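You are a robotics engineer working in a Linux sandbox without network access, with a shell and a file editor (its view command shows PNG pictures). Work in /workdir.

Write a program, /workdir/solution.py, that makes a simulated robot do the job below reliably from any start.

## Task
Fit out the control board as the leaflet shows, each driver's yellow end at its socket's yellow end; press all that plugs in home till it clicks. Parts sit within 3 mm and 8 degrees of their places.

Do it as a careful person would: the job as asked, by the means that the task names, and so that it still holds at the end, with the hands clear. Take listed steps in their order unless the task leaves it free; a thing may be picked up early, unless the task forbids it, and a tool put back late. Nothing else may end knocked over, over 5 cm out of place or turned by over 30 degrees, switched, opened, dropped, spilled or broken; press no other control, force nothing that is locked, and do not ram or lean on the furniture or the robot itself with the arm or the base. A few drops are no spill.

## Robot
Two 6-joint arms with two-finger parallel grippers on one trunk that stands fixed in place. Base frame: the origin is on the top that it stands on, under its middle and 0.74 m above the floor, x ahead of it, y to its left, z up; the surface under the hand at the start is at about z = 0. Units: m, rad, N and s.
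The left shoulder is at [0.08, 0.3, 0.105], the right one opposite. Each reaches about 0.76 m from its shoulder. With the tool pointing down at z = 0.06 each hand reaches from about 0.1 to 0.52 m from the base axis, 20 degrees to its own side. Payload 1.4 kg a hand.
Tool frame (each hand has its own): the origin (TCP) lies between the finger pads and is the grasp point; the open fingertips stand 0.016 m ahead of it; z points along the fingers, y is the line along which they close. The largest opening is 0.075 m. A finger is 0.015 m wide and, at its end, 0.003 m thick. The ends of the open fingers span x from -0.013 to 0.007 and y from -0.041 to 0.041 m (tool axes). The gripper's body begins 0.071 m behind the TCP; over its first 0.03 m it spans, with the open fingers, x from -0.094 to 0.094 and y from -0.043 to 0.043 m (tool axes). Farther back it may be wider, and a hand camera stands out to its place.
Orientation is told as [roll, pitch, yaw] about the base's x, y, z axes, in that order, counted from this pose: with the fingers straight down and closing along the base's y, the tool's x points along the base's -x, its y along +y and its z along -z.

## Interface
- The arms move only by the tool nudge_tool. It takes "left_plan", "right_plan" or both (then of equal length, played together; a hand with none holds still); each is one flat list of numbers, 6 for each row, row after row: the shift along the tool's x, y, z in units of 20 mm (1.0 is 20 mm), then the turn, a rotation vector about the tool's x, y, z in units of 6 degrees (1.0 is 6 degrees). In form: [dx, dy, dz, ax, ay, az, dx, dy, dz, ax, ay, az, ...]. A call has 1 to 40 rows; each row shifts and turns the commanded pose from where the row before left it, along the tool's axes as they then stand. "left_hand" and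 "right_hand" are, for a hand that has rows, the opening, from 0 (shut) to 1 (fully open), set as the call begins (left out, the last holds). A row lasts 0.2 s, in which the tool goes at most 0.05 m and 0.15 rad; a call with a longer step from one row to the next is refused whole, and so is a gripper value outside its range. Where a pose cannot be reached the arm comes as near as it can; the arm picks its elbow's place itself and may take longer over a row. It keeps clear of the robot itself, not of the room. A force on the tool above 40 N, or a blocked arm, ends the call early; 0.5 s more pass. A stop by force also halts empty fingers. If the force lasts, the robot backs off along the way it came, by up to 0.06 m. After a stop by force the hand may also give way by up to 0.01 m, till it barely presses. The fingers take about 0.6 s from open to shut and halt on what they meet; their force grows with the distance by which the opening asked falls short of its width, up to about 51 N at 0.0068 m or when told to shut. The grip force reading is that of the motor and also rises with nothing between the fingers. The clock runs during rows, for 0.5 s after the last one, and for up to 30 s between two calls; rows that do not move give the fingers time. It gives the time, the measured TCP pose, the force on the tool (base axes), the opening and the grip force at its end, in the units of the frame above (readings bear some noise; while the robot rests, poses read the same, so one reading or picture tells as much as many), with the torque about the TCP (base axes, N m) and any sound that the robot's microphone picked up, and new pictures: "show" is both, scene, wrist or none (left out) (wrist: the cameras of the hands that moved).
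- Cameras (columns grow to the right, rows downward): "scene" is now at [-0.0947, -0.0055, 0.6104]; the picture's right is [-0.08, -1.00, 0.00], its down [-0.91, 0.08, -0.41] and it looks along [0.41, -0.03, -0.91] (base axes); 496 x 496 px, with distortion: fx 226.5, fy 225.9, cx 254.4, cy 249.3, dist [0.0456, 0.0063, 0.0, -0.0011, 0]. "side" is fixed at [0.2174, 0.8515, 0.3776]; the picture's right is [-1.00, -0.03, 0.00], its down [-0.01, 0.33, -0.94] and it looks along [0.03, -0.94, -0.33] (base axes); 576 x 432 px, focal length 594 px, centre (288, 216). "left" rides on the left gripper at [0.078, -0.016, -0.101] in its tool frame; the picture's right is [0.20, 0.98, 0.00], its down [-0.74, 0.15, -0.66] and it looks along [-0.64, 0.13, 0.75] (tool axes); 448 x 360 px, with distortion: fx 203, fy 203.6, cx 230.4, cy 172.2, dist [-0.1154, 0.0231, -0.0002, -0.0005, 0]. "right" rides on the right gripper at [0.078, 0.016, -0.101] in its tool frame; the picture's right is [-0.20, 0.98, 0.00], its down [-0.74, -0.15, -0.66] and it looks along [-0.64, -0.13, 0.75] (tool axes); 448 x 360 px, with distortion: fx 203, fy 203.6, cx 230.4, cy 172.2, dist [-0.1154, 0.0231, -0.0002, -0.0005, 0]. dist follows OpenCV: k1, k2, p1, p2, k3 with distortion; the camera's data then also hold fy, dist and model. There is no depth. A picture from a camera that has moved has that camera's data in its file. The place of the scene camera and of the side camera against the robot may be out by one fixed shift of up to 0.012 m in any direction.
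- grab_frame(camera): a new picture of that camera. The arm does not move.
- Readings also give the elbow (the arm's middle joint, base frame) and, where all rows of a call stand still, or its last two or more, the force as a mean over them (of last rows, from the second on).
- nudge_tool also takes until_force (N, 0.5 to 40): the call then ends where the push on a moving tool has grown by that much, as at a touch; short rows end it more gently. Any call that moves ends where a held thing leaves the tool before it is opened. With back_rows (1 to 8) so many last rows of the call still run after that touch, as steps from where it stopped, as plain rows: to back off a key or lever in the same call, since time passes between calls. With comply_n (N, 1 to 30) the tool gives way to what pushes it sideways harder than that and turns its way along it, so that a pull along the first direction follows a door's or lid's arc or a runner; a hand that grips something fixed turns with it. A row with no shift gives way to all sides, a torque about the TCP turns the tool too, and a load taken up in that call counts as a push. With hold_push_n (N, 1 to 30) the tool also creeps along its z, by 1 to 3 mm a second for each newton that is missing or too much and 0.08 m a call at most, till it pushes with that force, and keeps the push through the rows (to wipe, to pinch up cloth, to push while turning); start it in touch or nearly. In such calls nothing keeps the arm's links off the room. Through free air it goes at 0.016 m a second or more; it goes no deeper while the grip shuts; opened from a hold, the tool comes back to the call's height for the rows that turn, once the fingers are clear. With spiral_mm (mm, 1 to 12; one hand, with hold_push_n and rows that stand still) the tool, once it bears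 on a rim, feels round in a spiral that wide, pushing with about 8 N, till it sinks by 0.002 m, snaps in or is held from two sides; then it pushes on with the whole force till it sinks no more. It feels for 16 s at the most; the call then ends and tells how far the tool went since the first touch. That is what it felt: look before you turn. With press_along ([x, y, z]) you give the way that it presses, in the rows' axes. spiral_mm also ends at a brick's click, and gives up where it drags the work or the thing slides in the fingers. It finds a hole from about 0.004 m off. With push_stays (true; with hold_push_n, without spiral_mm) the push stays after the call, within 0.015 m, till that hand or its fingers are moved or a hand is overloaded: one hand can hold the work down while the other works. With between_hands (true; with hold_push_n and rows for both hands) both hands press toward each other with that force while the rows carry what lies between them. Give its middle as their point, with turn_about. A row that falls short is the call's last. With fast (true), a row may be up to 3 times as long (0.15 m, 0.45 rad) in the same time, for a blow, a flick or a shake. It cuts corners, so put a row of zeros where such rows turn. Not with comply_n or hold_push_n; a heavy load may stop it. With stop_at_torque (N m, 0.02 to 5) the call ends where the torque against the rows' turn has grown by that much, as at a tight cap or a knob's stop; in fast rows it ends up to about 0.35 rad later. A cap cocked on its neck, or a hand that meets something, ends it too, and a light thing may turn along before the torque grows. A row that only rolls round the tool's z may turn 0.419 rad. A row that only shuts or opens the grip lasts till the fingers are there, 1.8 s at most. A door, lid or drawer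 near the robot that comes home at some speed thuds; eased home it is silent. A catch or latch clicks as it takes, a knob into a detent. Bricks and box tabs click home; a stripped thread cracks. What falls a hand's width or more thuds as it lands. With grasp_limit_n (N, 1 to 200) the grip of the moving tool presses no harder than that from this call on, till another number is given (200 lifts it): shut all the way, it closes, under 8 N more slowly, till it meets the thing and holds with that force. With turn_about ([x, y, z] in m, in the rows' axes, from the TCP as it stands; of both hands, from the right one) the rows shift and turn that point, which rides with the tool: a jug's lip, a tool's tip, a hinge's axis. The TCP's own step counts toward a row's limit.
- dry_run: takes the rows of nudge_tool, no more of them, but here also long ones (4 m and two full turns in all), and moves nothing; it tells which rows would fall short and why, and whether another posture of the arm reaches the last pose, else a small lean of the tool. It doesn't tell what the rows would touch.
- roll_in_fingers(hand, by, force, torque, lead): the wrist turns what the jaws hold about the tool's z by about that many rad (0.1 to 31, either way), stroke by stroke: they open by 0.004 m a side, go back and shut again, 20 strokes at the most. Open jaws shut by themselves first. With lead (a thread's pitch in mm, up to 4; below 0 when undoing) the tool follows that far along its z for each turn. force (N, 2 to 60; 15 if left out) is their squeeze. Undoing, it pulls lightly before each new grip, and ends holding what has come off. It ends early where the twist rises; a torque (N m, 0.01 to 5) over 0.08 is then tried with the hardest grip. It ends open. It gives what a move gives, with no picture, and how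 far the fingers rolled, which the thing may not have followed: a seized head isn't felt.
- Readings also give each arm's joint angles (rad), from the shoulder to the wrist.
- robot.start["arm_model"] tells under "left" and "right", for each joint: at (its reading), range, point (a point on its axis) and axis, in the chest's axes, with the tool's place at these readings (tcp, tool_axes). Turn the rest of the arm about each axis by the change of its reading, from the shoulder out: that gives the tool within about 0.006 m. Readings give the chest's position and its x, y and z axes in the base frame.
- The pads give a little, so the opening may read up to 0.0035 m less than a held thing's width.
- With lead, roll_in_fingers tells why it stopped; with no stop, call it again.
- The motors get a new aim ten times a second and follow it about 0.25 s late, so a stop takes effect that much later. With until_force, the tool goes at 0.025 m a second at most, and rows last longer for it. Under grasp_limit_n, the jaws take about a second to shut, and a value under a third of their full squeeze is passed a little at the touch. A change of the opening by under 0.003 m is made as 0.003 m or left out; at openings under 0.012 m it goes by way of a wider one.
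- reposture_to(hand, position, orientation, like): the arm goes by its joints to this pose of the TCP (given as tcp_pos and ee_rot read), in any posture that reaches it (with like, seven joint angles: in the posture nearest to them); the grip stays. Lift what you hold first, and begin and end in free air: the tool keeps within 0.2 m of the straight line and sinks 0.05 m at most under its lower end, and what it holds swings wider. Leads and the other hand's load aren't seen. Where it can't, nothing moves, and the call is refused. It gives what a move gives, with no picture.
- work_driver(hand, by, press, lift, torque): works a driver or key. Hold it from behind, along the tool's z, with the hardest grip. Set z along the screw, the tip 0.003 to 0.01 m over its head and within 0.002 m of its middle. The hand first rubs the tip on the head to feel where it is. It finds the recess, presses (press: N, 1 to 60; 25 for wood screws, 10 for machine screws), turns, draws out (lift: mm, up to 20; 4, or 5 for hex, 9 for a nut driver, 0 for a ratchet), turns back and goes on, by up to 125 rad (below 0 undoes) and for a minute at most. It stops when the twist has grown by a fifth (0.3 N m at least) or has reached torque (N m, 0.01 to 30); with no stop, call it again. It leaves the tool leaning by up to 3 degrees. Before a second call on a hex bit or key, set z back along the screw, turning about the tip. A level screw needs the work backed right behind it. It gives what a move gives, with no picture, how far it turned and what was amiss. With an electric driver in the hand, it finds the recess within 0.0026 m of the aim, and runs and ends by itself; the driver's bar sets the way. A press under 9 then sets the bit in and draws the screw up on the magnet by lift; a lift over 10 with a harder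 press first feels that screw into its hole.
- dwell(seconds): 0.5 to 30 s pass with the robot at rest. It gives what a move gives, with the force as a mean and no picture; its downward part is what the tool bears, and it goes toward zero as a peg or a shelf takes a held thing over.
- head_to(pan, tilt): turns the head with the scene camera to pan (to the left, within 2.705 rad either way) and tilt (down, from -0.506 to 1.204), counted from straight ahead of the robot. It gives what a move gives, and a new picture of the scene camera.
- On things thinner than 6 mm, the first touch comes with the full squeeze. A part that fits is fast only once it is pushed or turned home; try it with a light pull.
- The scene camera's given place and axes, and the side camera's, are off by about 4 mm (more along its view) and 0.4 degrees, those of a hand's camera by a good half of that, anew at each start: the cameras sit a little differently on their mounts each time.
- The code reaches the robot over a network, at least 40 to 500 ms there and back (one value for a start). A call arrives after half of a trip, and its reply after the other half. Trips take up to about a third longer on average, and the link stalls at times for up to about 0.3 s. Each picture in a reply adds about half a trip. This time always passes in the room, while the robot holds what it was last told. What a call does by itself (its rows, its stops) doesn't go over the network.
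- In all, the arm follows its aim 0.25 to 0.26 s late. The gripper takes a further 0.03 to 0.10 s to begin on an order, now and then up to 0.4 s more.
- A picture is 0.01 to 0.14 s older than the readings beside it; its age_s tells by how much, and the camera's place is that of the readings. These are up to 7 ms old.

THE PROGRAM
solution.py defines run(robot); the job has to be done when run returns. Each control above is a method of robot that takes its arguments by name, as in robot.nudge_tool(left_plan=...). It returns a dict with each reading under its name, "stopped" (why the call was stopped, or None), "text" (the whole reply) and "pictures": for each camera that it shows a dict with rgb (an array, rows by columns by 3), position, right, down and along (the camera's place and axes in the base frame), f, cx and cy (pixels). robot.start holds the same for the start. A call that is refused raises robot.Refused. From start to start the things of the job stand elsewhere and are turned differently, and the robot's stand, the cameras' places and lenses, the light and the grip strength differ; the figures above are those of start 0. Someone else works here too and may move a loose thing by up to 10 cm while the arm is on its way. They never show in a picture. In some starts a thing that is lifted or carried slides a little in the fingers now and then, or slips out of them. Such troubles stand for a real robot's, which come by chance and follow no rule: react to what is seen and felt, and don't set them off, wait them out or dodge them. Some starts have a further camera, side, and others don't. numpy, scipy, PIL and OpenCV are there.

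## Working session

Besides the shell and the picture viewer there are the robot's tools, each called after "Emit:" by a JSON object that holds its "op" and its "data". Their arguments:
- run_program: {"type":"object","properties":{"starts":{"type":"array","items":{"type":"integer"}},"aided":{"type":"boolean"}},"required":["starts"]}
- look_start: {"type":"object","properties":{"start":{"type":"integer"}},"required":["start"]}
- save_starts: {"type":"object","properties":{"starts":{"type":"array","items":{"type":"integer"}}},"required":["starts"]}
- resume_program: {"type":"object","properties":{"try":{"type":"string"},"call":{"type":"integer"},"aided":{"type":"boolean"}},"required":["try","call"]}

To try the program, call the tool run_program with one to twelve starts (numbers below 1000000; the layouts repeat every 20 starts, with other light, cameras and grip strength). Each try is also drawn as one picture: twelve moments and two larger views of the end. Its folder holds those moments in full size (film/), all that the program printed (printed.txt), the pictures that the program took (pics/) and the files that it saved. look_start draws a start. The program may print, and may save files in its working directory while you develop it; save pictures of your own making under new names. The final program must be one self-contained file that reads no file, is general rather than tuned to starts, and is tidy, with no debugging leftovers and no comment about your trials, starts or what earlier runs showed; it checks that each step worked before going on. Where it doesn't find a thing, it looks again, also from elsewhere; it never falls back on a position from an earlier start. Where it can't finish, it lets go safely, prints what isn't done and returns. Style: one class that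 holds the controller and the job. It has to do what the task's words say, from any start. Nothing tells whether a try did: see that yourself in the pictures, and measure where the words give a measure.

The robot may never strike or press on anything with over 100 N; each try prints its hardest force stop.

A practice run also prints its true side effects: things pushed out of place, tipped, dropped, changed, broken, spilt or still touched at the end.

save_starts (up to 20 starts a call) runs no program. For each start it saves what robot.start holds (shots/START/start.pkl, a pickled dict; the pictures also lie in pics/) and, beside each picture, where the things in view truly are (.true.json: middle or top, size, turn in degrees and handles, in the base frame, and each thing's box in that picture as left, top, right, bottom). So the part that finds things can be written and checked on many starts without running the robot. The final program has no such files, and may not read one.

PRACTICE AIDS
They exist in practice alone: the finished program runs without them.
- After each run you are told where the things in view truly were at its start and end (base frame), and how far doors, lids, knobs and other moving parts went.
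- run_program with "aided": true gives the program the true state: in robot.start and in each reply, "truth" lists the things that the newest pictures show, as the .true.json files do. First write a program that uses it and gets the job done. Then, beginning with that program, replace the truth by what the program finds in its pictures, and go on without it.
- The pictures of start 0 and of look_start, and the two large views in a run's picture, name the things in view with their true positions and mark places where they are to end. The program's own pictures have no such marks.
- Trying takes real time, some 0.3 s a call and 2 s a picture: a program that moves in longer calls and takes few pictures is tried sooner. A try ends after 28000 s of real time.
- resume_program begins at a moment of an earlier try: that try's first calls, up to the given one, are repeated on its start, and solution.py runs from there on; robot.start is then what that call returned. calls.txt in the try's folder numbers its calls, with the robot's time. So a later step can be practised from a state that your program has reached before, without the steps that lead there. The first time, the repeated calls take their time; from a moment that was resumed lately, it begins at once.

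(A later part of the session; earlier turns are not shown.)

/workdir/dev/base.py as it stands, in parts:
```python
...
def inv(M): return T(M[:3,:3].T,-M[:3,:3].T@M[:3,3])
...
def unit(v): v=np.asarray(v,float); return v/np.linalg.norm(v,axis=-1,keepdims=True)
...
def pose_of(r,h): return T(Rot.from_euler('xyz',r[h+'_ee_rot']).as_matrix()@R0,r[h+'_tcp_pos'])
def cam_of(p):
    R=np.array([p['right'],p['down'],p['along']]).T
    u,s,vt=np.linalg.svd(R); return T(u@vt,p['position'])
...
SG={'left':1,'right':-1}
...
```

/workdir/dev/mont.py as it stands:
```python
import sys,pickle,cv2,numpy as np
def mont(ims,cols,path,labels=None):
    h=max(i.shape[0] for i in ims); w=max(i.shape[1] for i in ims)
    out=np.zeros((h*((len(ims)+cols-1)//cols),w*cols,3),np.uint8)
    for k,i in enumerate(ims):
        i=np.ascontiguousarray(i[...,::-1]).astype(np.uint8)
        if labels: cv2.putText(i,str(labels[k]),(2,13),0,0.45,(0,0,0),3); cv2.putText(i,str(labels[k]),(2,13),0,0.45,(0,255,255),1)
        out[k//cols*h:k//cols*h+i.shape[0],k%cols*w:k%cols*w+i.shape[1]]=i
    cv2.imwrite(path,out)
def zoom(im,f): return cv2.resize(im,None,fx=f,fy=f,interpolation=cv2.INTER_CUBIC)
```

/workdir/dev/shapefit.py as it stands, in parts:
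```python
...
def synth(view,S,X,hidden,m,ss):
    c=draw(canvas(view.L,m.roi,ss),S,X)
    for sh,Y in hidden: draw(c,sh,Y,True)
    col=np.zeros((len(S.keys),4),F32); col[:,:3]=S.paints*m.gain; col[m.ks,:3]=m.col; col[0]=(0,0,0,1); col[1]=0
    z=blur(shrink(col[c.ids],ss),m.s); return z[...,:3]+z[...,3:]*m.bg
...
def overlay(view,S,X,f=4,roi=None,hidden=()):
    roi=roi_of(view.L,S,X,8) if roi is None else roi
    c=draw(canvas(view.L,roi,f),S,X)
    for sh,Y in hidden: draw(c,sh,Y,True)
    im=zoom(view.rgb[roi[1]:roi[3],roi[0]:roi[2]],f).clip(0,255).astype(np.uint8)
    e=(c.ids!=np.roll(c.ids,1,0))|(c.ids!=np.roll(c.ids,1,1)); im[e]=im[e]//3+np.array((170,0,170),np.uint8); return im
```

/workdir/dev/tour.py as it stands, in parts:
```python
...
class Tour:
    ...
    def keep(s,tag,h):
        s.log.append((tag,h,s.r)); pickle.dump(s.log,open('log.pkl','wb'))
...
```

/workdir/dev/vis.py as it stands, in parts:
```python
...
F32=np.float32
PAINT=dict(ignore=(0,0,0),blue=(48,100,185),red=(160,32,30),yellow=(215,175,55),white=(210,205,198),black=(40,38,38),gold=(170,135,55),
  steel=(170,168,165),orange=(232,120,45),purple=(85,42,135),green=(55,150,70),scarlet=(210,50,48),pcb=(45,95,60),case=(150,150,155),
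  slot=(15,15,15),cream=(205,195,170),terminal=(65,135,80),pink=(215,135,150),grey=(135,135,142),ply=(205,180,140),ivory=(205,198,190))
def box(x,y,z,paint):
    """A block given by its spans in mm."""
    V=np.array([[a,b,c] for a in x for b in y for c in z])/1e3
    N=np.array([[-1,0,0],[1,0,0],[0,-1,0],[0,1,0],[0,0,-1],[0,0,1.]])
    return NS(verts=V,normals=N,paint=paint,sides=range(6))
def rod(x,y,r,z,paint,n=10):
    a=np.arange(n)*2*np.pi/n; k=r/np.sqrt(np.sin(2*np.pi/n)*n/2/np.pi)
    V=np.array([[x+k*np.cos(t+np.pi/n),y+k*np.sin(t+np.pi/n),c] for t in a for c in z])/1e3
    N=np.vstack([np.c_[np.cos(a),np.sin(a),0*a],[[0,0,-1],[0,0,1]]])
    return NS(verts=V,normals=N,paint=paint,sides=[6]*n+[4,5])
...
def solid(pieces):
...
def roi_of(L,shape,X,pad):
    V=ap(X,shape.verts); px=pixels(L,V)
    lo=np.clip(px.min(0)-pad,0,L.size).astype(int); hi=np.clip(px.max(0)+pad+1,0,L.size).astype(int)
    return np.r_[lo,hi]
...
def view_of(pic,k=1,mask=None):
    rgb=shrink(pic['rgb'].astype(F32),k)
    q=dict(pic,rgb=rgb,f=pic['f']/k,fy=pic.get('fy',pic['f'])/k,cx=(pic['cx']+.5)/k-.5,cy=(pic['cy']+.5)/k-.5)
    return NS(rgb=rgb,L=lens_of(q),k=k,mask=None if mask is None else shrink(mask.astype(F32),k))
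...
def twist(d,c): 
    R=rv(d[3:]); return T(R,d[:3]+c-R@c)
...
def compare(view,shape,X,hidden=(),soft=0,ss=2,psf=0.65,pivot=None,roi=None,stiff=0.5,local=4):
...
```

View /workdir/v/a.png

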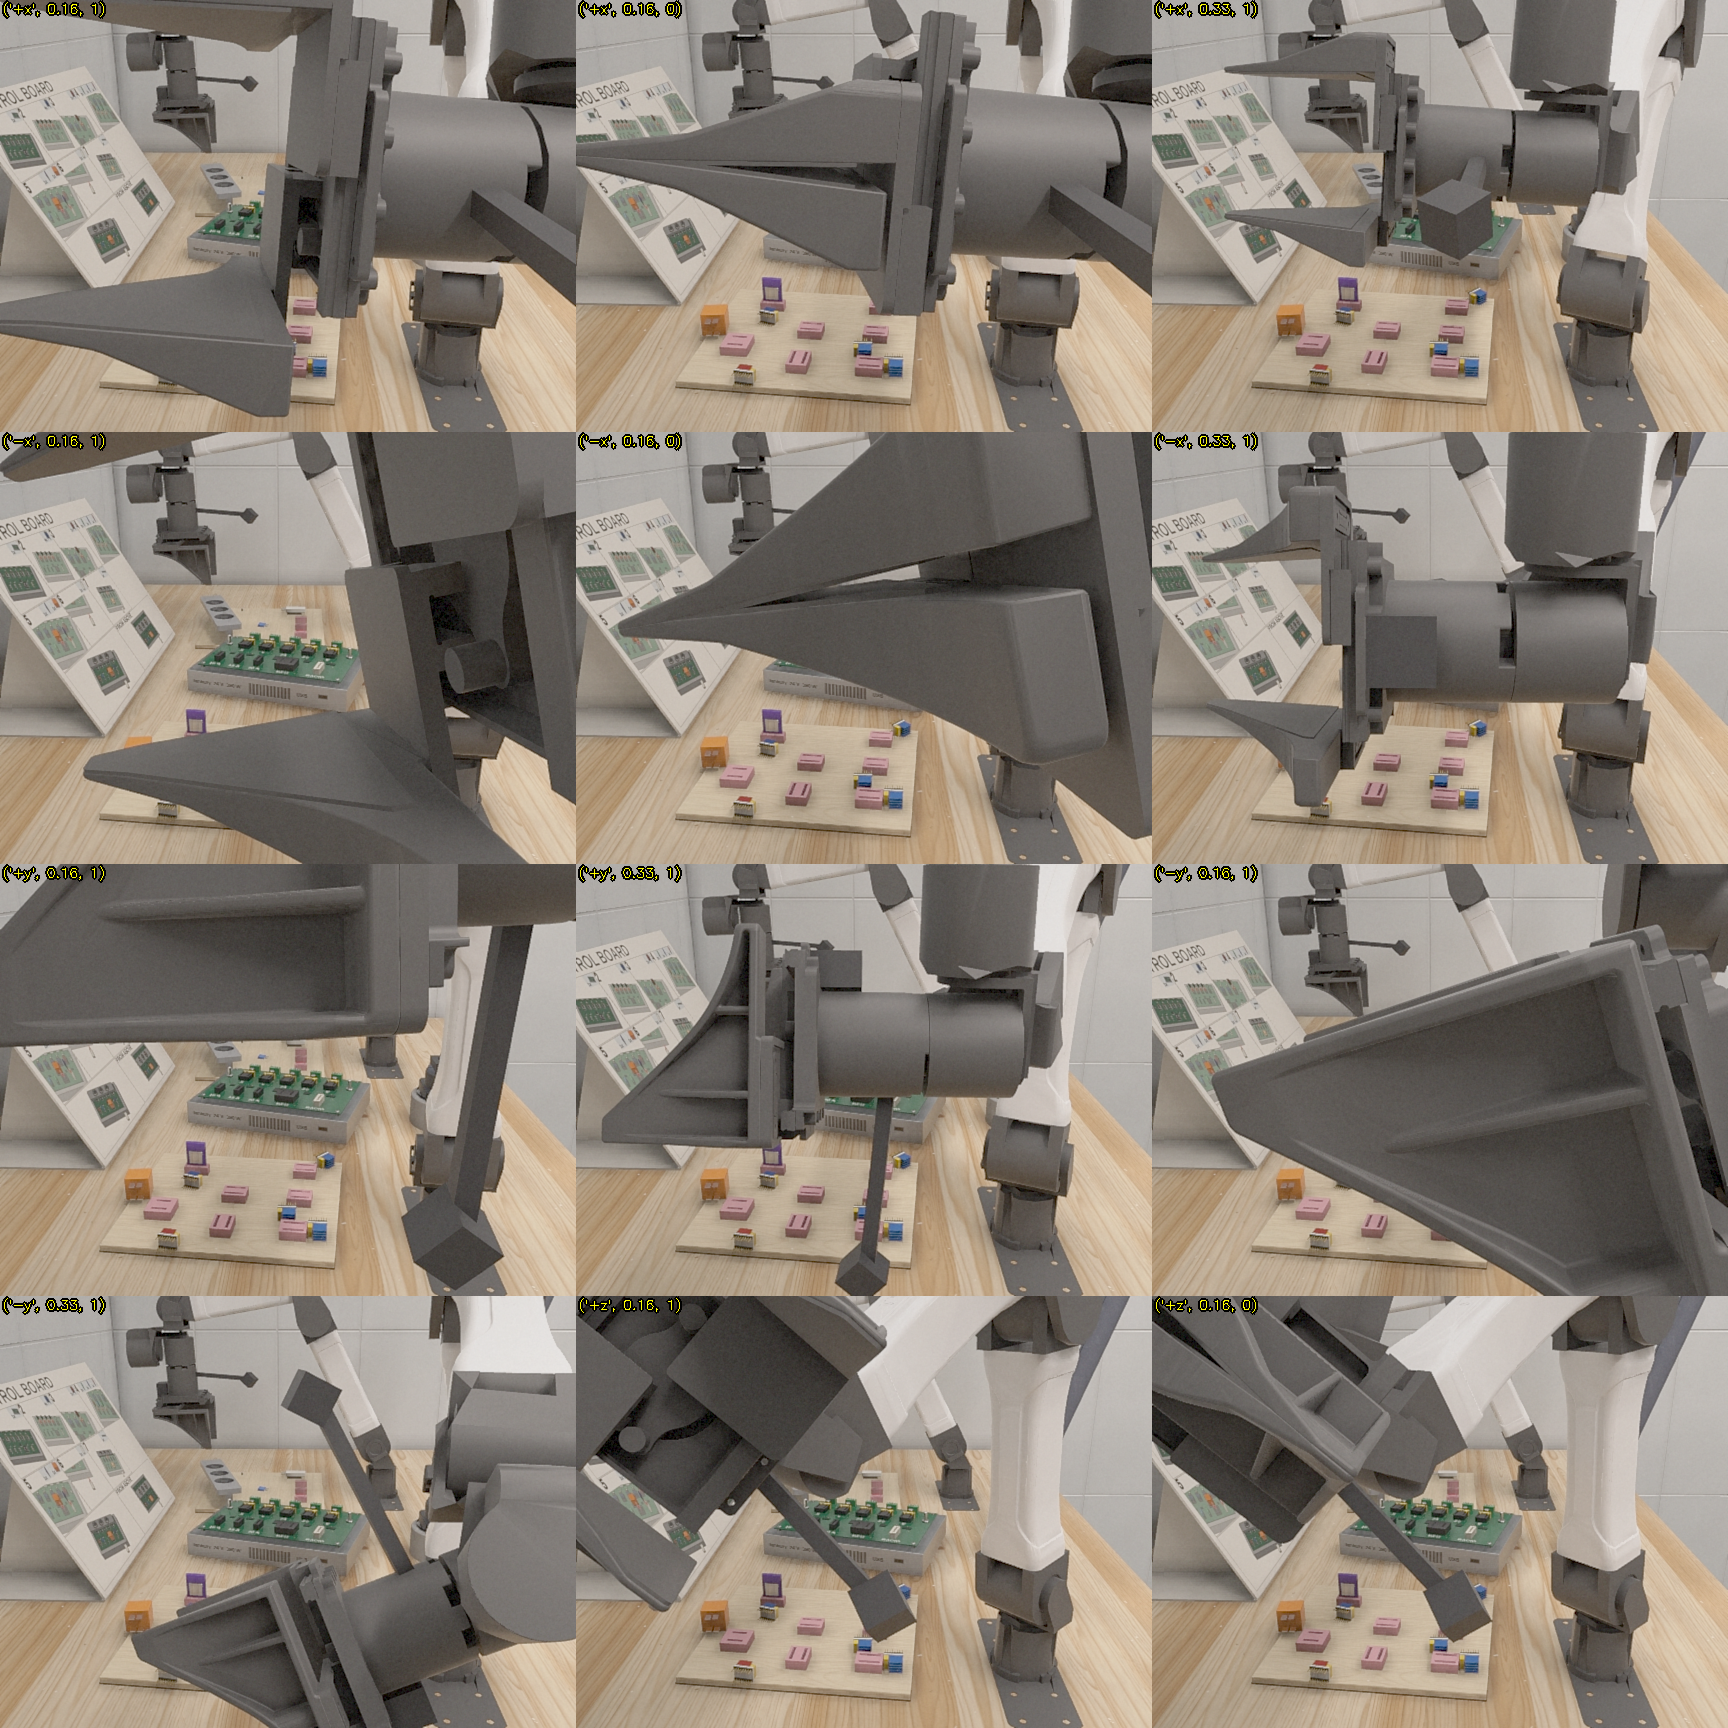

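View /workdir/v/b.png

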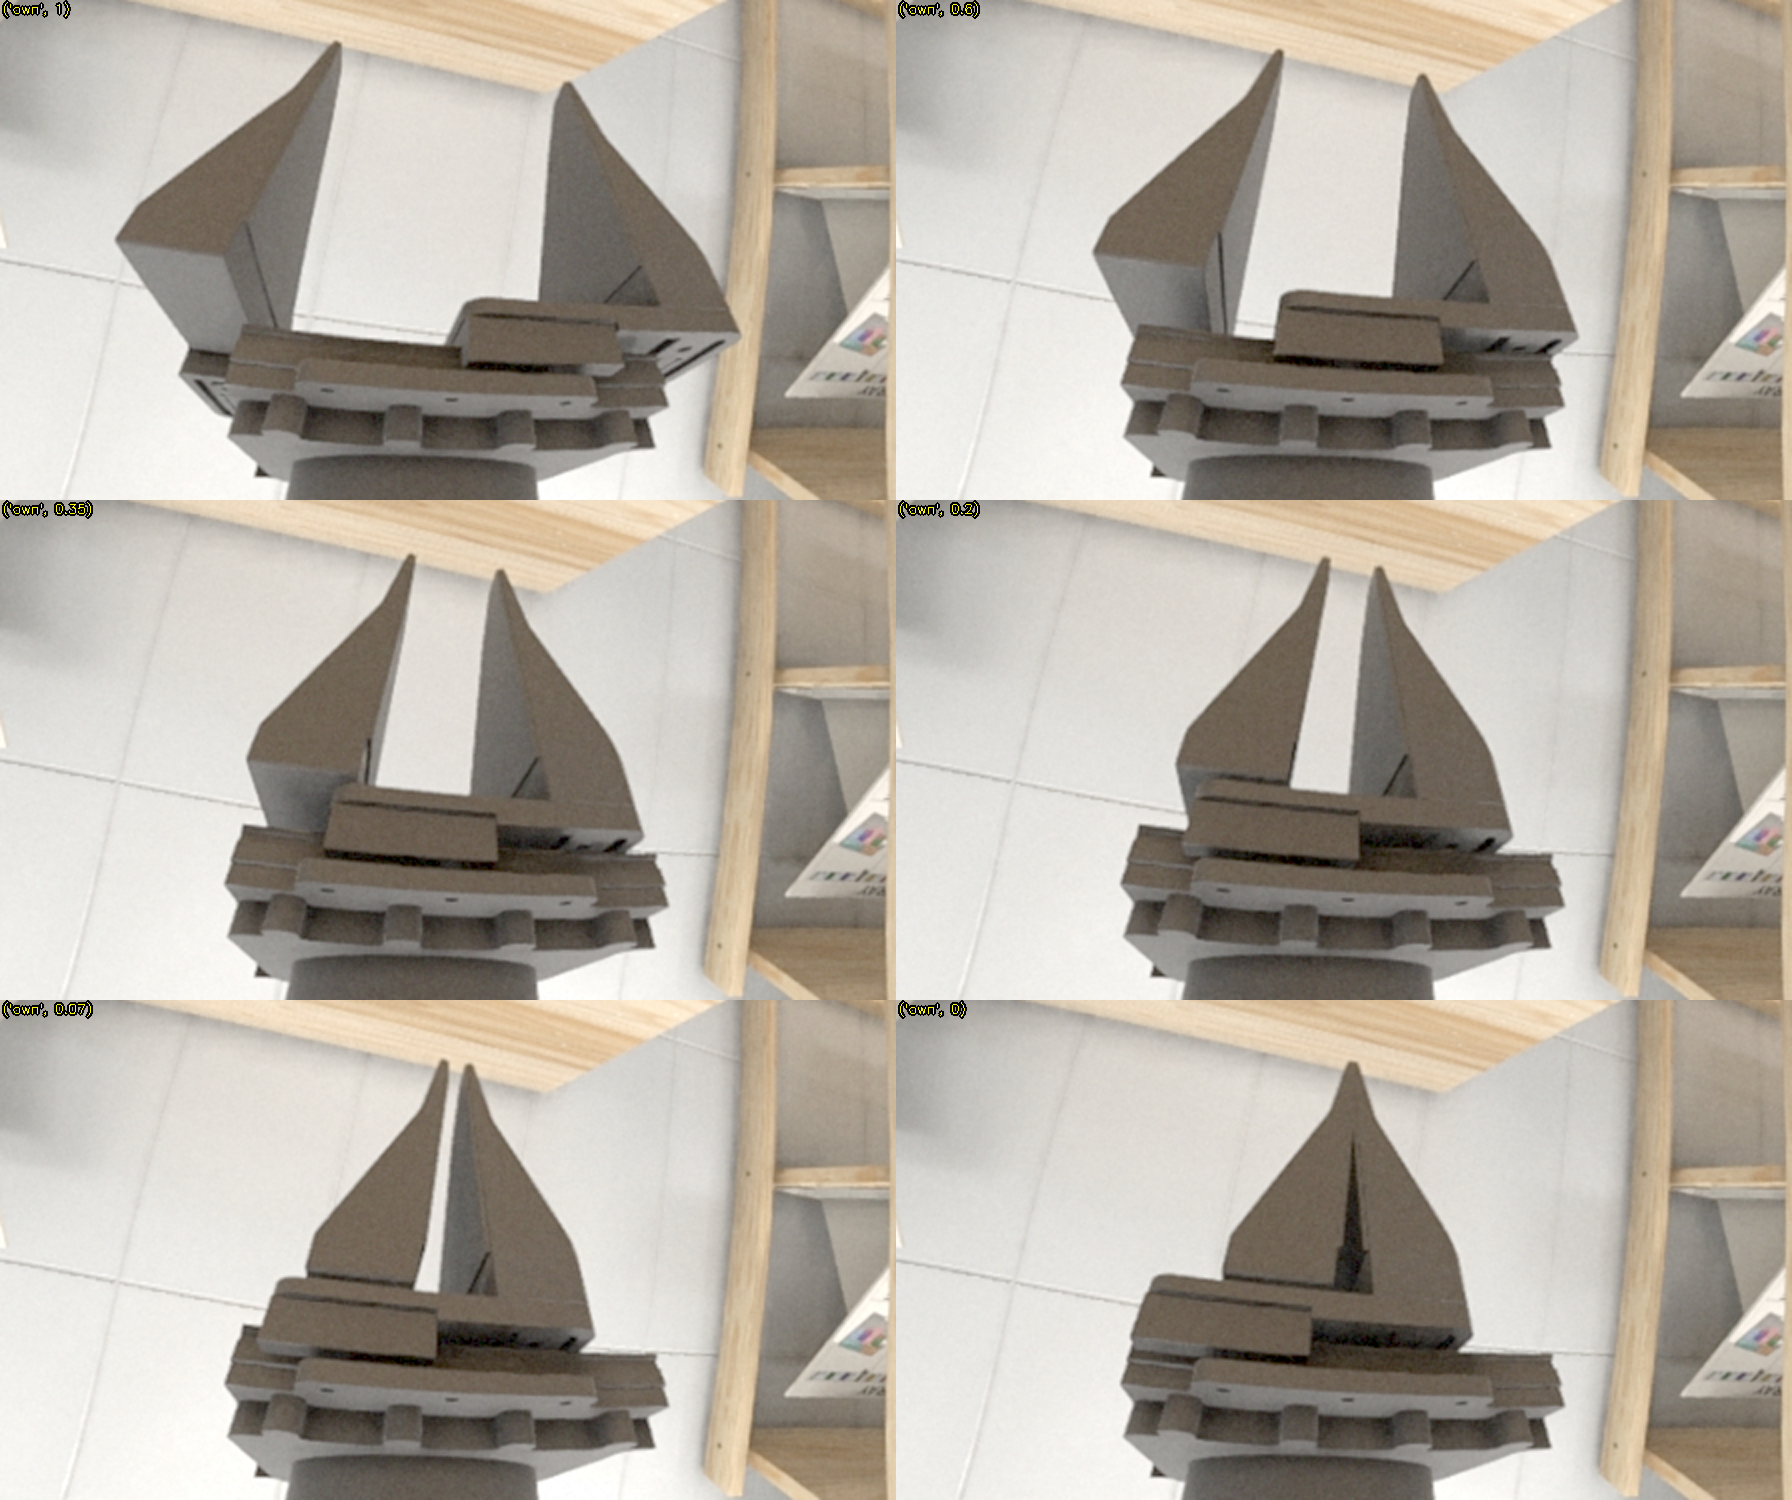

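```bash
cd /workdir/dev; cat >> vis.py <<'EOF'
def wedge(a,b,paint):
    """The body between two rectangles (z, x0, x1, y0, y1), the lower one first."""
    V=np.array([[x,y,r[0]] for r in(a,b) for x in r[1:3] for y in r[3:5]])/1e3
    k=(np.array(b[1:])-a[1:])/(b[0]-a[0])
    N=unit([[-1,0,k[0]],[1,0,-k[1]],[0,-1,k[2]],[0,1,-k[3]],[0,0,-1],[0,0,1]])
    return NS(verts=V,normals=N,paint=paint,sides=range(6))
EOF
cat >> models.py <<'EOF'
PAINT['finger']=(62,58,55)
FP=dict(z0=16,a0=-3,b0=6,i0=0,o0=2,z1=13,a1=-6.5,b1=7,i1=0,o1=2.6,z2=-3,a2=-18,b2=7,i2=0,o2=5,z3=-25,a3=-35,b3=7,i3=1,o3=15,z4=-48,a4=-56,b4=7,i4=2.5,o4=26,z5=-58,a5=-80,b5=7,i5=3,o5=28,z6=-64,a6=-92,b6=7,i6=3,o6=28)
def fingers(P,w):
    S=[]
    for s in(-1,1):
        c=[(P[f'z{k}'],P[f'a{k}'],P[f'b{k}'],*sorted((s*(w/2+P[f'i{k}']),s*(w/2+P[f'o{k}'])))) for k in range(7)]
        S+=[wedge(c[k+1],c[k],'finger') for k in range(6)]
    S+=[box((-96,9),(-max(48,w/2+30),max(48,w/2+30)),(-100,-60),'ignore'),rod(-44,0,32,(-200,-95),'ignore')]
    return solid(S)
EOF
cat > fitf.py <<'EOF'
from shapefit import *
import shapefit
from models import *
obs=[]
for t,h,r in pickle.load(open('../runs/005_start0/log.pkl','rb')):
    if t[0]=='own':
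        for h in SG: obs.append(NS(tag=t,p=r['pictures'][h],X=inv(cam_of(r['pictures'][h]))@pose_of(r,h),w=r[h+'_gripper_width']*1e3,hidden=(),own=h))
    else: obs.append(NS(tag=t,p=r['pictures']['side'],X=inv(cam_of(r['pictures']['side']))@pose_of(r,h),w=r[h+'_gripper_width']*1e3,hidden=(),own=None))
pickle.dump(obs,open('fobs.pkl','wb'))
ims=[]
for o in obs:
    if o.own and o.tag[1] not in(1,): continue
    S=fingers(FP,o.w); v=view_of(o.p); v.rgb=255*(v.rgb/255)**.6
    ims.append(cv2.resize(overlay(v,S,o.X,1,np.array([0,0,*v.L.size])),(448,336)))
mont(ims,4,'../v/a.png',range(len(ims)))
EOF
python3 fitf.py
```

```text
(no output)
```

View /workdir/v/a.png

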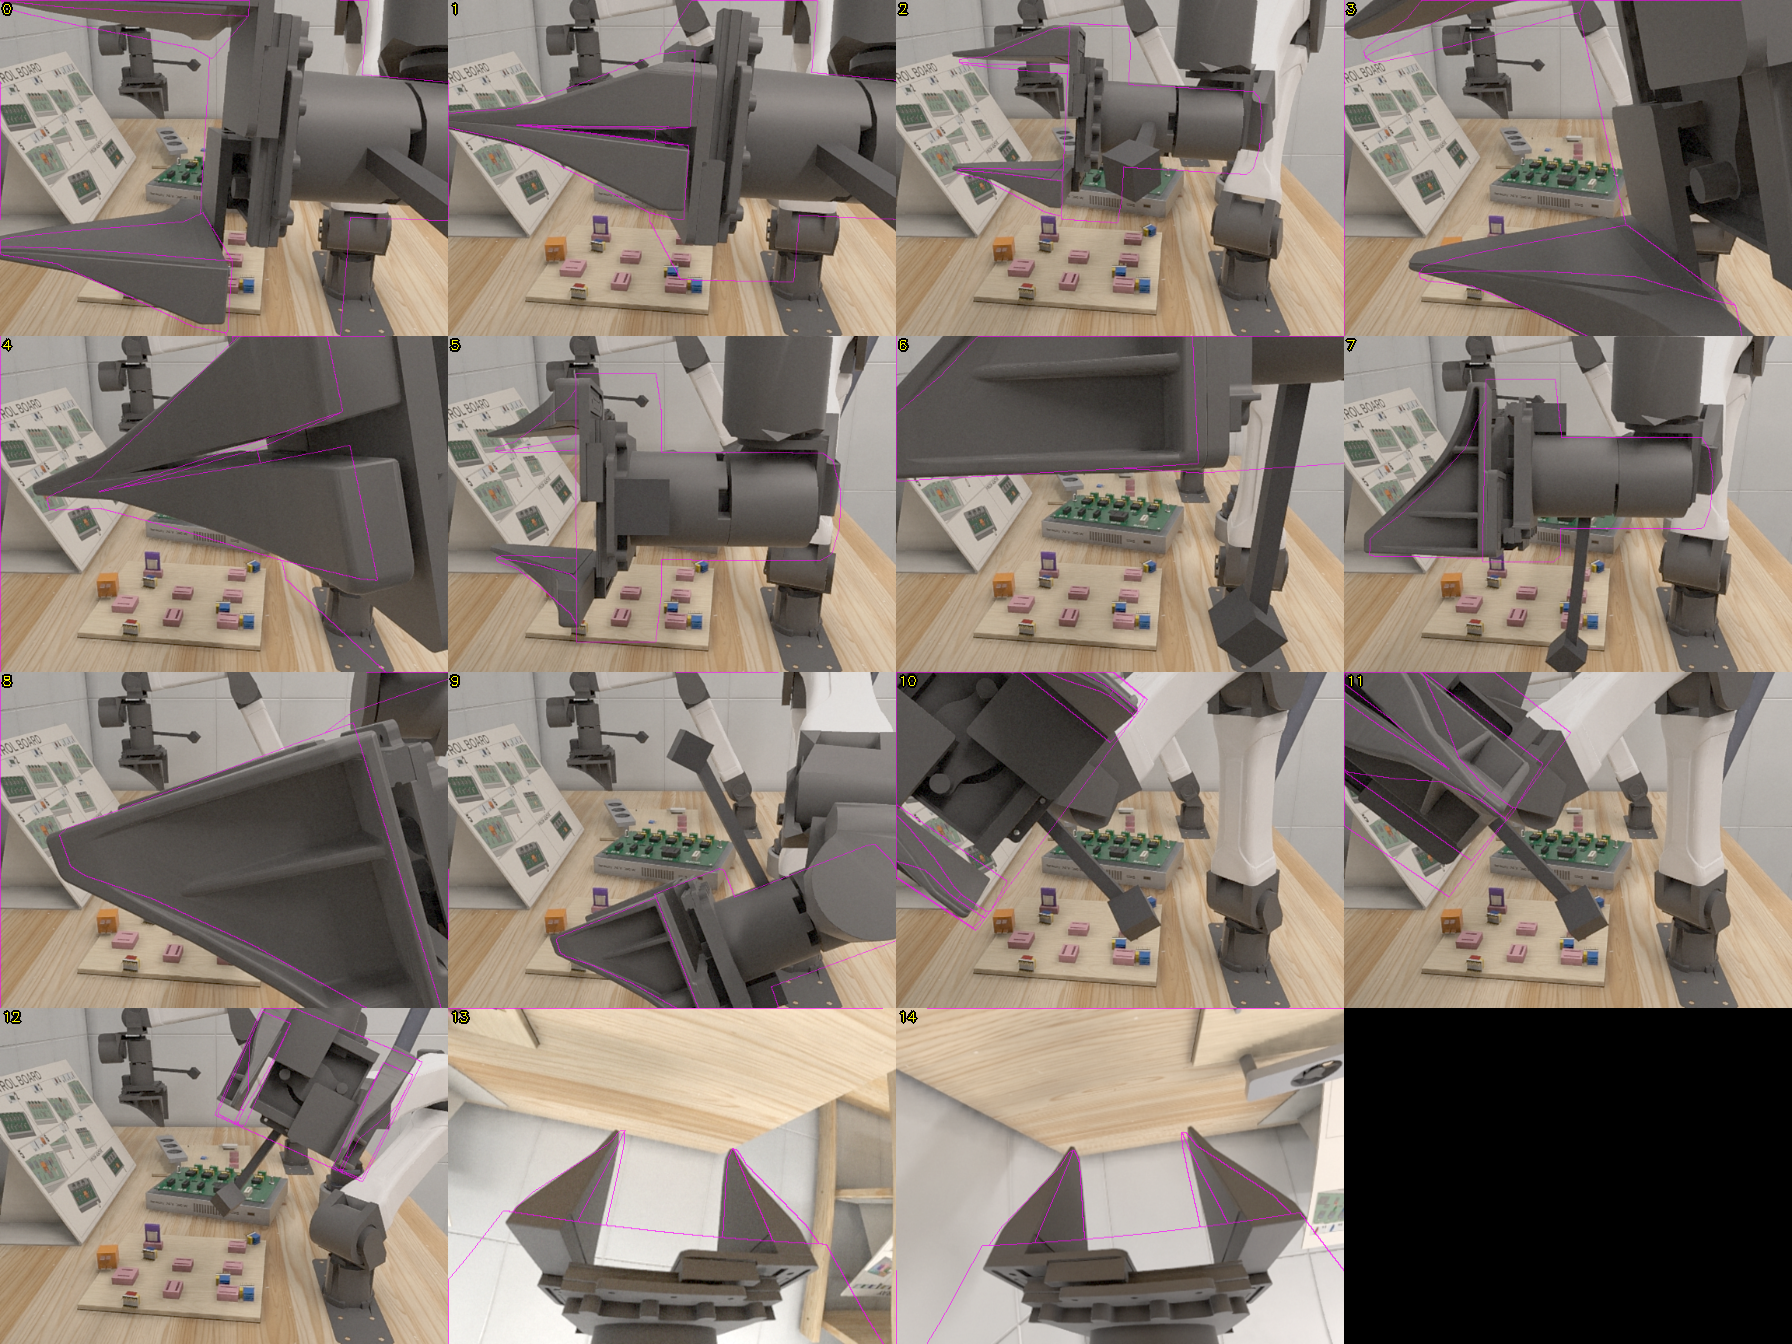

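```bash
cd /workdir/dev; cat > fitf2.py <<'EOF'
from shapefit import *
from models import *
np.set_printoptions(precision=2,suppress=True,linewidth=200)
groups=[]
for o in pickle.load(open('fobs.pkl','rb')):
    if not o.own and o.tag[0]!='+z' and o.tag!=('+y',0.16,1): groups.append(NS(X=o.X,X0=o.X,items=[(o.p,o.w)],D=np.diag([1/.01**2]*3+[1/.05**2]*3),own=False,name=o.tag))
D=np.diag([1/.0015**2]*3+[1/.003**2]*3)*8
for st in range(20):
    s=pickle.load(open(f'../shots/{st}/start.pkl','rb'))
    for h in SG:
        items=[(s['pictures'][h],s[h+'_gripper_width']*1e3)]; X=inv(cam_of(s['pictures'][h]))@pose_of(s,h)
        if st in(0,2,4): items+=[(r['pictures'][h],r[h+'_gripper_width']*1e3) for t,_,r in pickle.load(open(f'../runs/005_start{st}/log.pkl','rb')) if t[0]=='own' and t[1] in(1,.6,.2,0)]
        groups.append(NS(X=X,X0=X,items=items,D=D,own=True,name=(st,h)))
P=dict(FP); free=[k for k in P if k[0]!='z' or k in('z0','z2','z3')]; free=[k for k in free if k[1]!='6']
for it,(k,soft) in enumerate([(4,1)]*4+[(2,1)]*4+[(2,0)]*3+[(1,0)]*5):
    n=len(free); H=np.zeros((n,n)); g=np.zeros(n); keep=[]; hh=.25*k; t=time.time(); cache={}
    for G in groups:
        Hp=np.zeros((6,6)); gp=np.zeros(6); Hsp=np.zeros((n,6)); pv=np.zeros(3) if G.own else ap(G.X,[0,0,-.02]); G.cost=[]
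        for p,w in G.items:
            w=round(w*2)/2; v=view_of(p,k*(1 if G.own or k==4 else 2))
            if w not in cache: cache[w]=(fingers(P,w),[(fingers(dict(P,**{f:P[f]+hh}),w),fingers(dict(P,**{f:P[f]-hh}),w)) for f in free] if it>=2 else None)
            S,var=cache[w]; roi=roi_of(v.L,NS(verts=S.verts[:96]),G.X,8)
            if G.own: roi[3]=min(roi[3],265//k)
            m=compare(v,S,G.X,soft=soft,pivot=pv,roi=roi,stiff=5 if soft else .5,local=0 if soft else 4); Hp+=m.H; gp+=m.g; G.cost.append(m.cost)
            if var and (not G.own or G.name[0]<10 or 1):
                Js=np.stack([((synth(v,a,G.X,(),m,2)-synth(v,b,G.X,(),m,2))[m.sel]/(2*hh)).ravel() for a,b in var],-1); Jw=Js*np.repeat(m.wt[m.sel],3)[:,None].astype(F32)
                H+=Jw.T@Js; g+=Jw.T@m.r[m.sel].ravel(); Hsp+=Jw.T@m.J
        E=G.X0@inv(G.X); e=np.r_[ap(E,pv)-pv,lg(E[:3,:3])]; Hp+=G.D; gp+=G.D@e
        K=np.linalg.solve(Hp,Hsp.T); H-=Hsp@K; g-=K.T@gp; keep.append((np.linalg.solve(Hp,gp),K,pv))
    d=np.linalg.solve(H+np.eye(n)/.7**2,g)*1.5
    for G,(a,K,pv) in zip(groups,keep): G.X=twist(1.5*a-K@d,pv)@G.X
    for f,x in zip(free,d): P[f]=round(float(P[f]+x),2)
    print(it,'%.0f'%(time.time()-t),free[abs(d).argmax()],abs(d).max().round(2),np.mean([np.mean(G.cost) for G in groups]).round(3),flush=True)
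print(P); pickle.dump((P,groups),open('ffit.pkl','wb'))
E=np.array([np.r_[(inv(G.X)[:3,3]-inv(G.X0)[:3,3])*1e3,np.degrees(lg(inv(G.X)[:3,:3]@G.X0[:3,:3]))] for G in groups if G.own]); print(E[:6],E[::2].mean(0),E[1::2].mean(0),E.std(0))
ims=[]
for G in groups[:14]:
    p,w=G.items[-2 if G.own and len(G.items)>1 else 0]; v=view_of(p); v.rgb=255*(v.rgb/255)**.6
    ims.append(cv2.resize(overlay(v,fingers(P,w),G.X,1,np.array([0,0,*v.L.size])),(448,336)) if not G.own else overlay(v,fingers(P,w),G.X,3,np.array([150,120,299,232])))
mont(ims,4,'../v/a.png',range(len(ims)))
EOF
python3 fitf2.py
```

```text
0 0 z0 0.0 1.26
1 0 z0 0.0 0.949
2 5 o4 2.57 0.807
3 5 a2 0.94 0.538
4 9 b0 1.29 0.53
5 9 b0 0.88 0.474
6 9 a5 1.07 0.459
7 8 a5 0.77 0.454
8 8 i1 0.22 0.326
9 8 a5 0.6 0.313
10 8 a5 0.23 0.306
11 23 a2 0.2 0.325
12 23 o0 0.35 0.316
13 23 a2 0.2 0.31
14 24 a2 0.18 0.309
15 22 a5 0.21 0.307
{'z0': 14.51, 'a0': -3.41, 'b0': 6.5, 'i0': 0.03, 'o0': 2.51, 'z1': 13, 'a1': -5.26, 'b1': 6.92, 'i1': -0.24, 'o1': 2.81, 'z2': -8.16, 'a2': -24.23, 'b2': 6.74, 'i2': 0.34, 'o2': 6.39, 'z3': -22.96, 'a3': -37.39, 'b3': 7.23, 'i3': 1.29, 'o3': 11.09, 'z4': -48, 'a4': -59.58, 'b4': 7.15, 'i4': 2.66, 'o4': 21.82, 'z5': -58, 'a5': -81.21, 'b5': 3.63, 'i5': 3.91, 'o5': 27.11, 'z6': -64, 'a6': -92, 'b6': 7, 'i6': 3, 'o6': 28}
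[[-1.42  2.88  1.94 -0.19  0.12  0.28]
 [-4.91 -4.27  1.84 -0.25 -0.14  0.07]
 [-2.56 -2.06  3.09 -0.07  0.24 -0.01]
 [-1.11 -1.07  1.35  0.06 -0.03  0.02]
 [-0.72  0.63  0.6   0.03  0.03 -0.09]
 [ 5.17  1.27 -3.85 -0.24  0.23 -0.18]] [ 0.17  0.31  0.06 -0.09  0.02 -0.04] [ 0.13  0.31 -1.44 -0.08 -0.05  0.04] [2.4  1.54 2.92 0.11 0.12 0.11]
```

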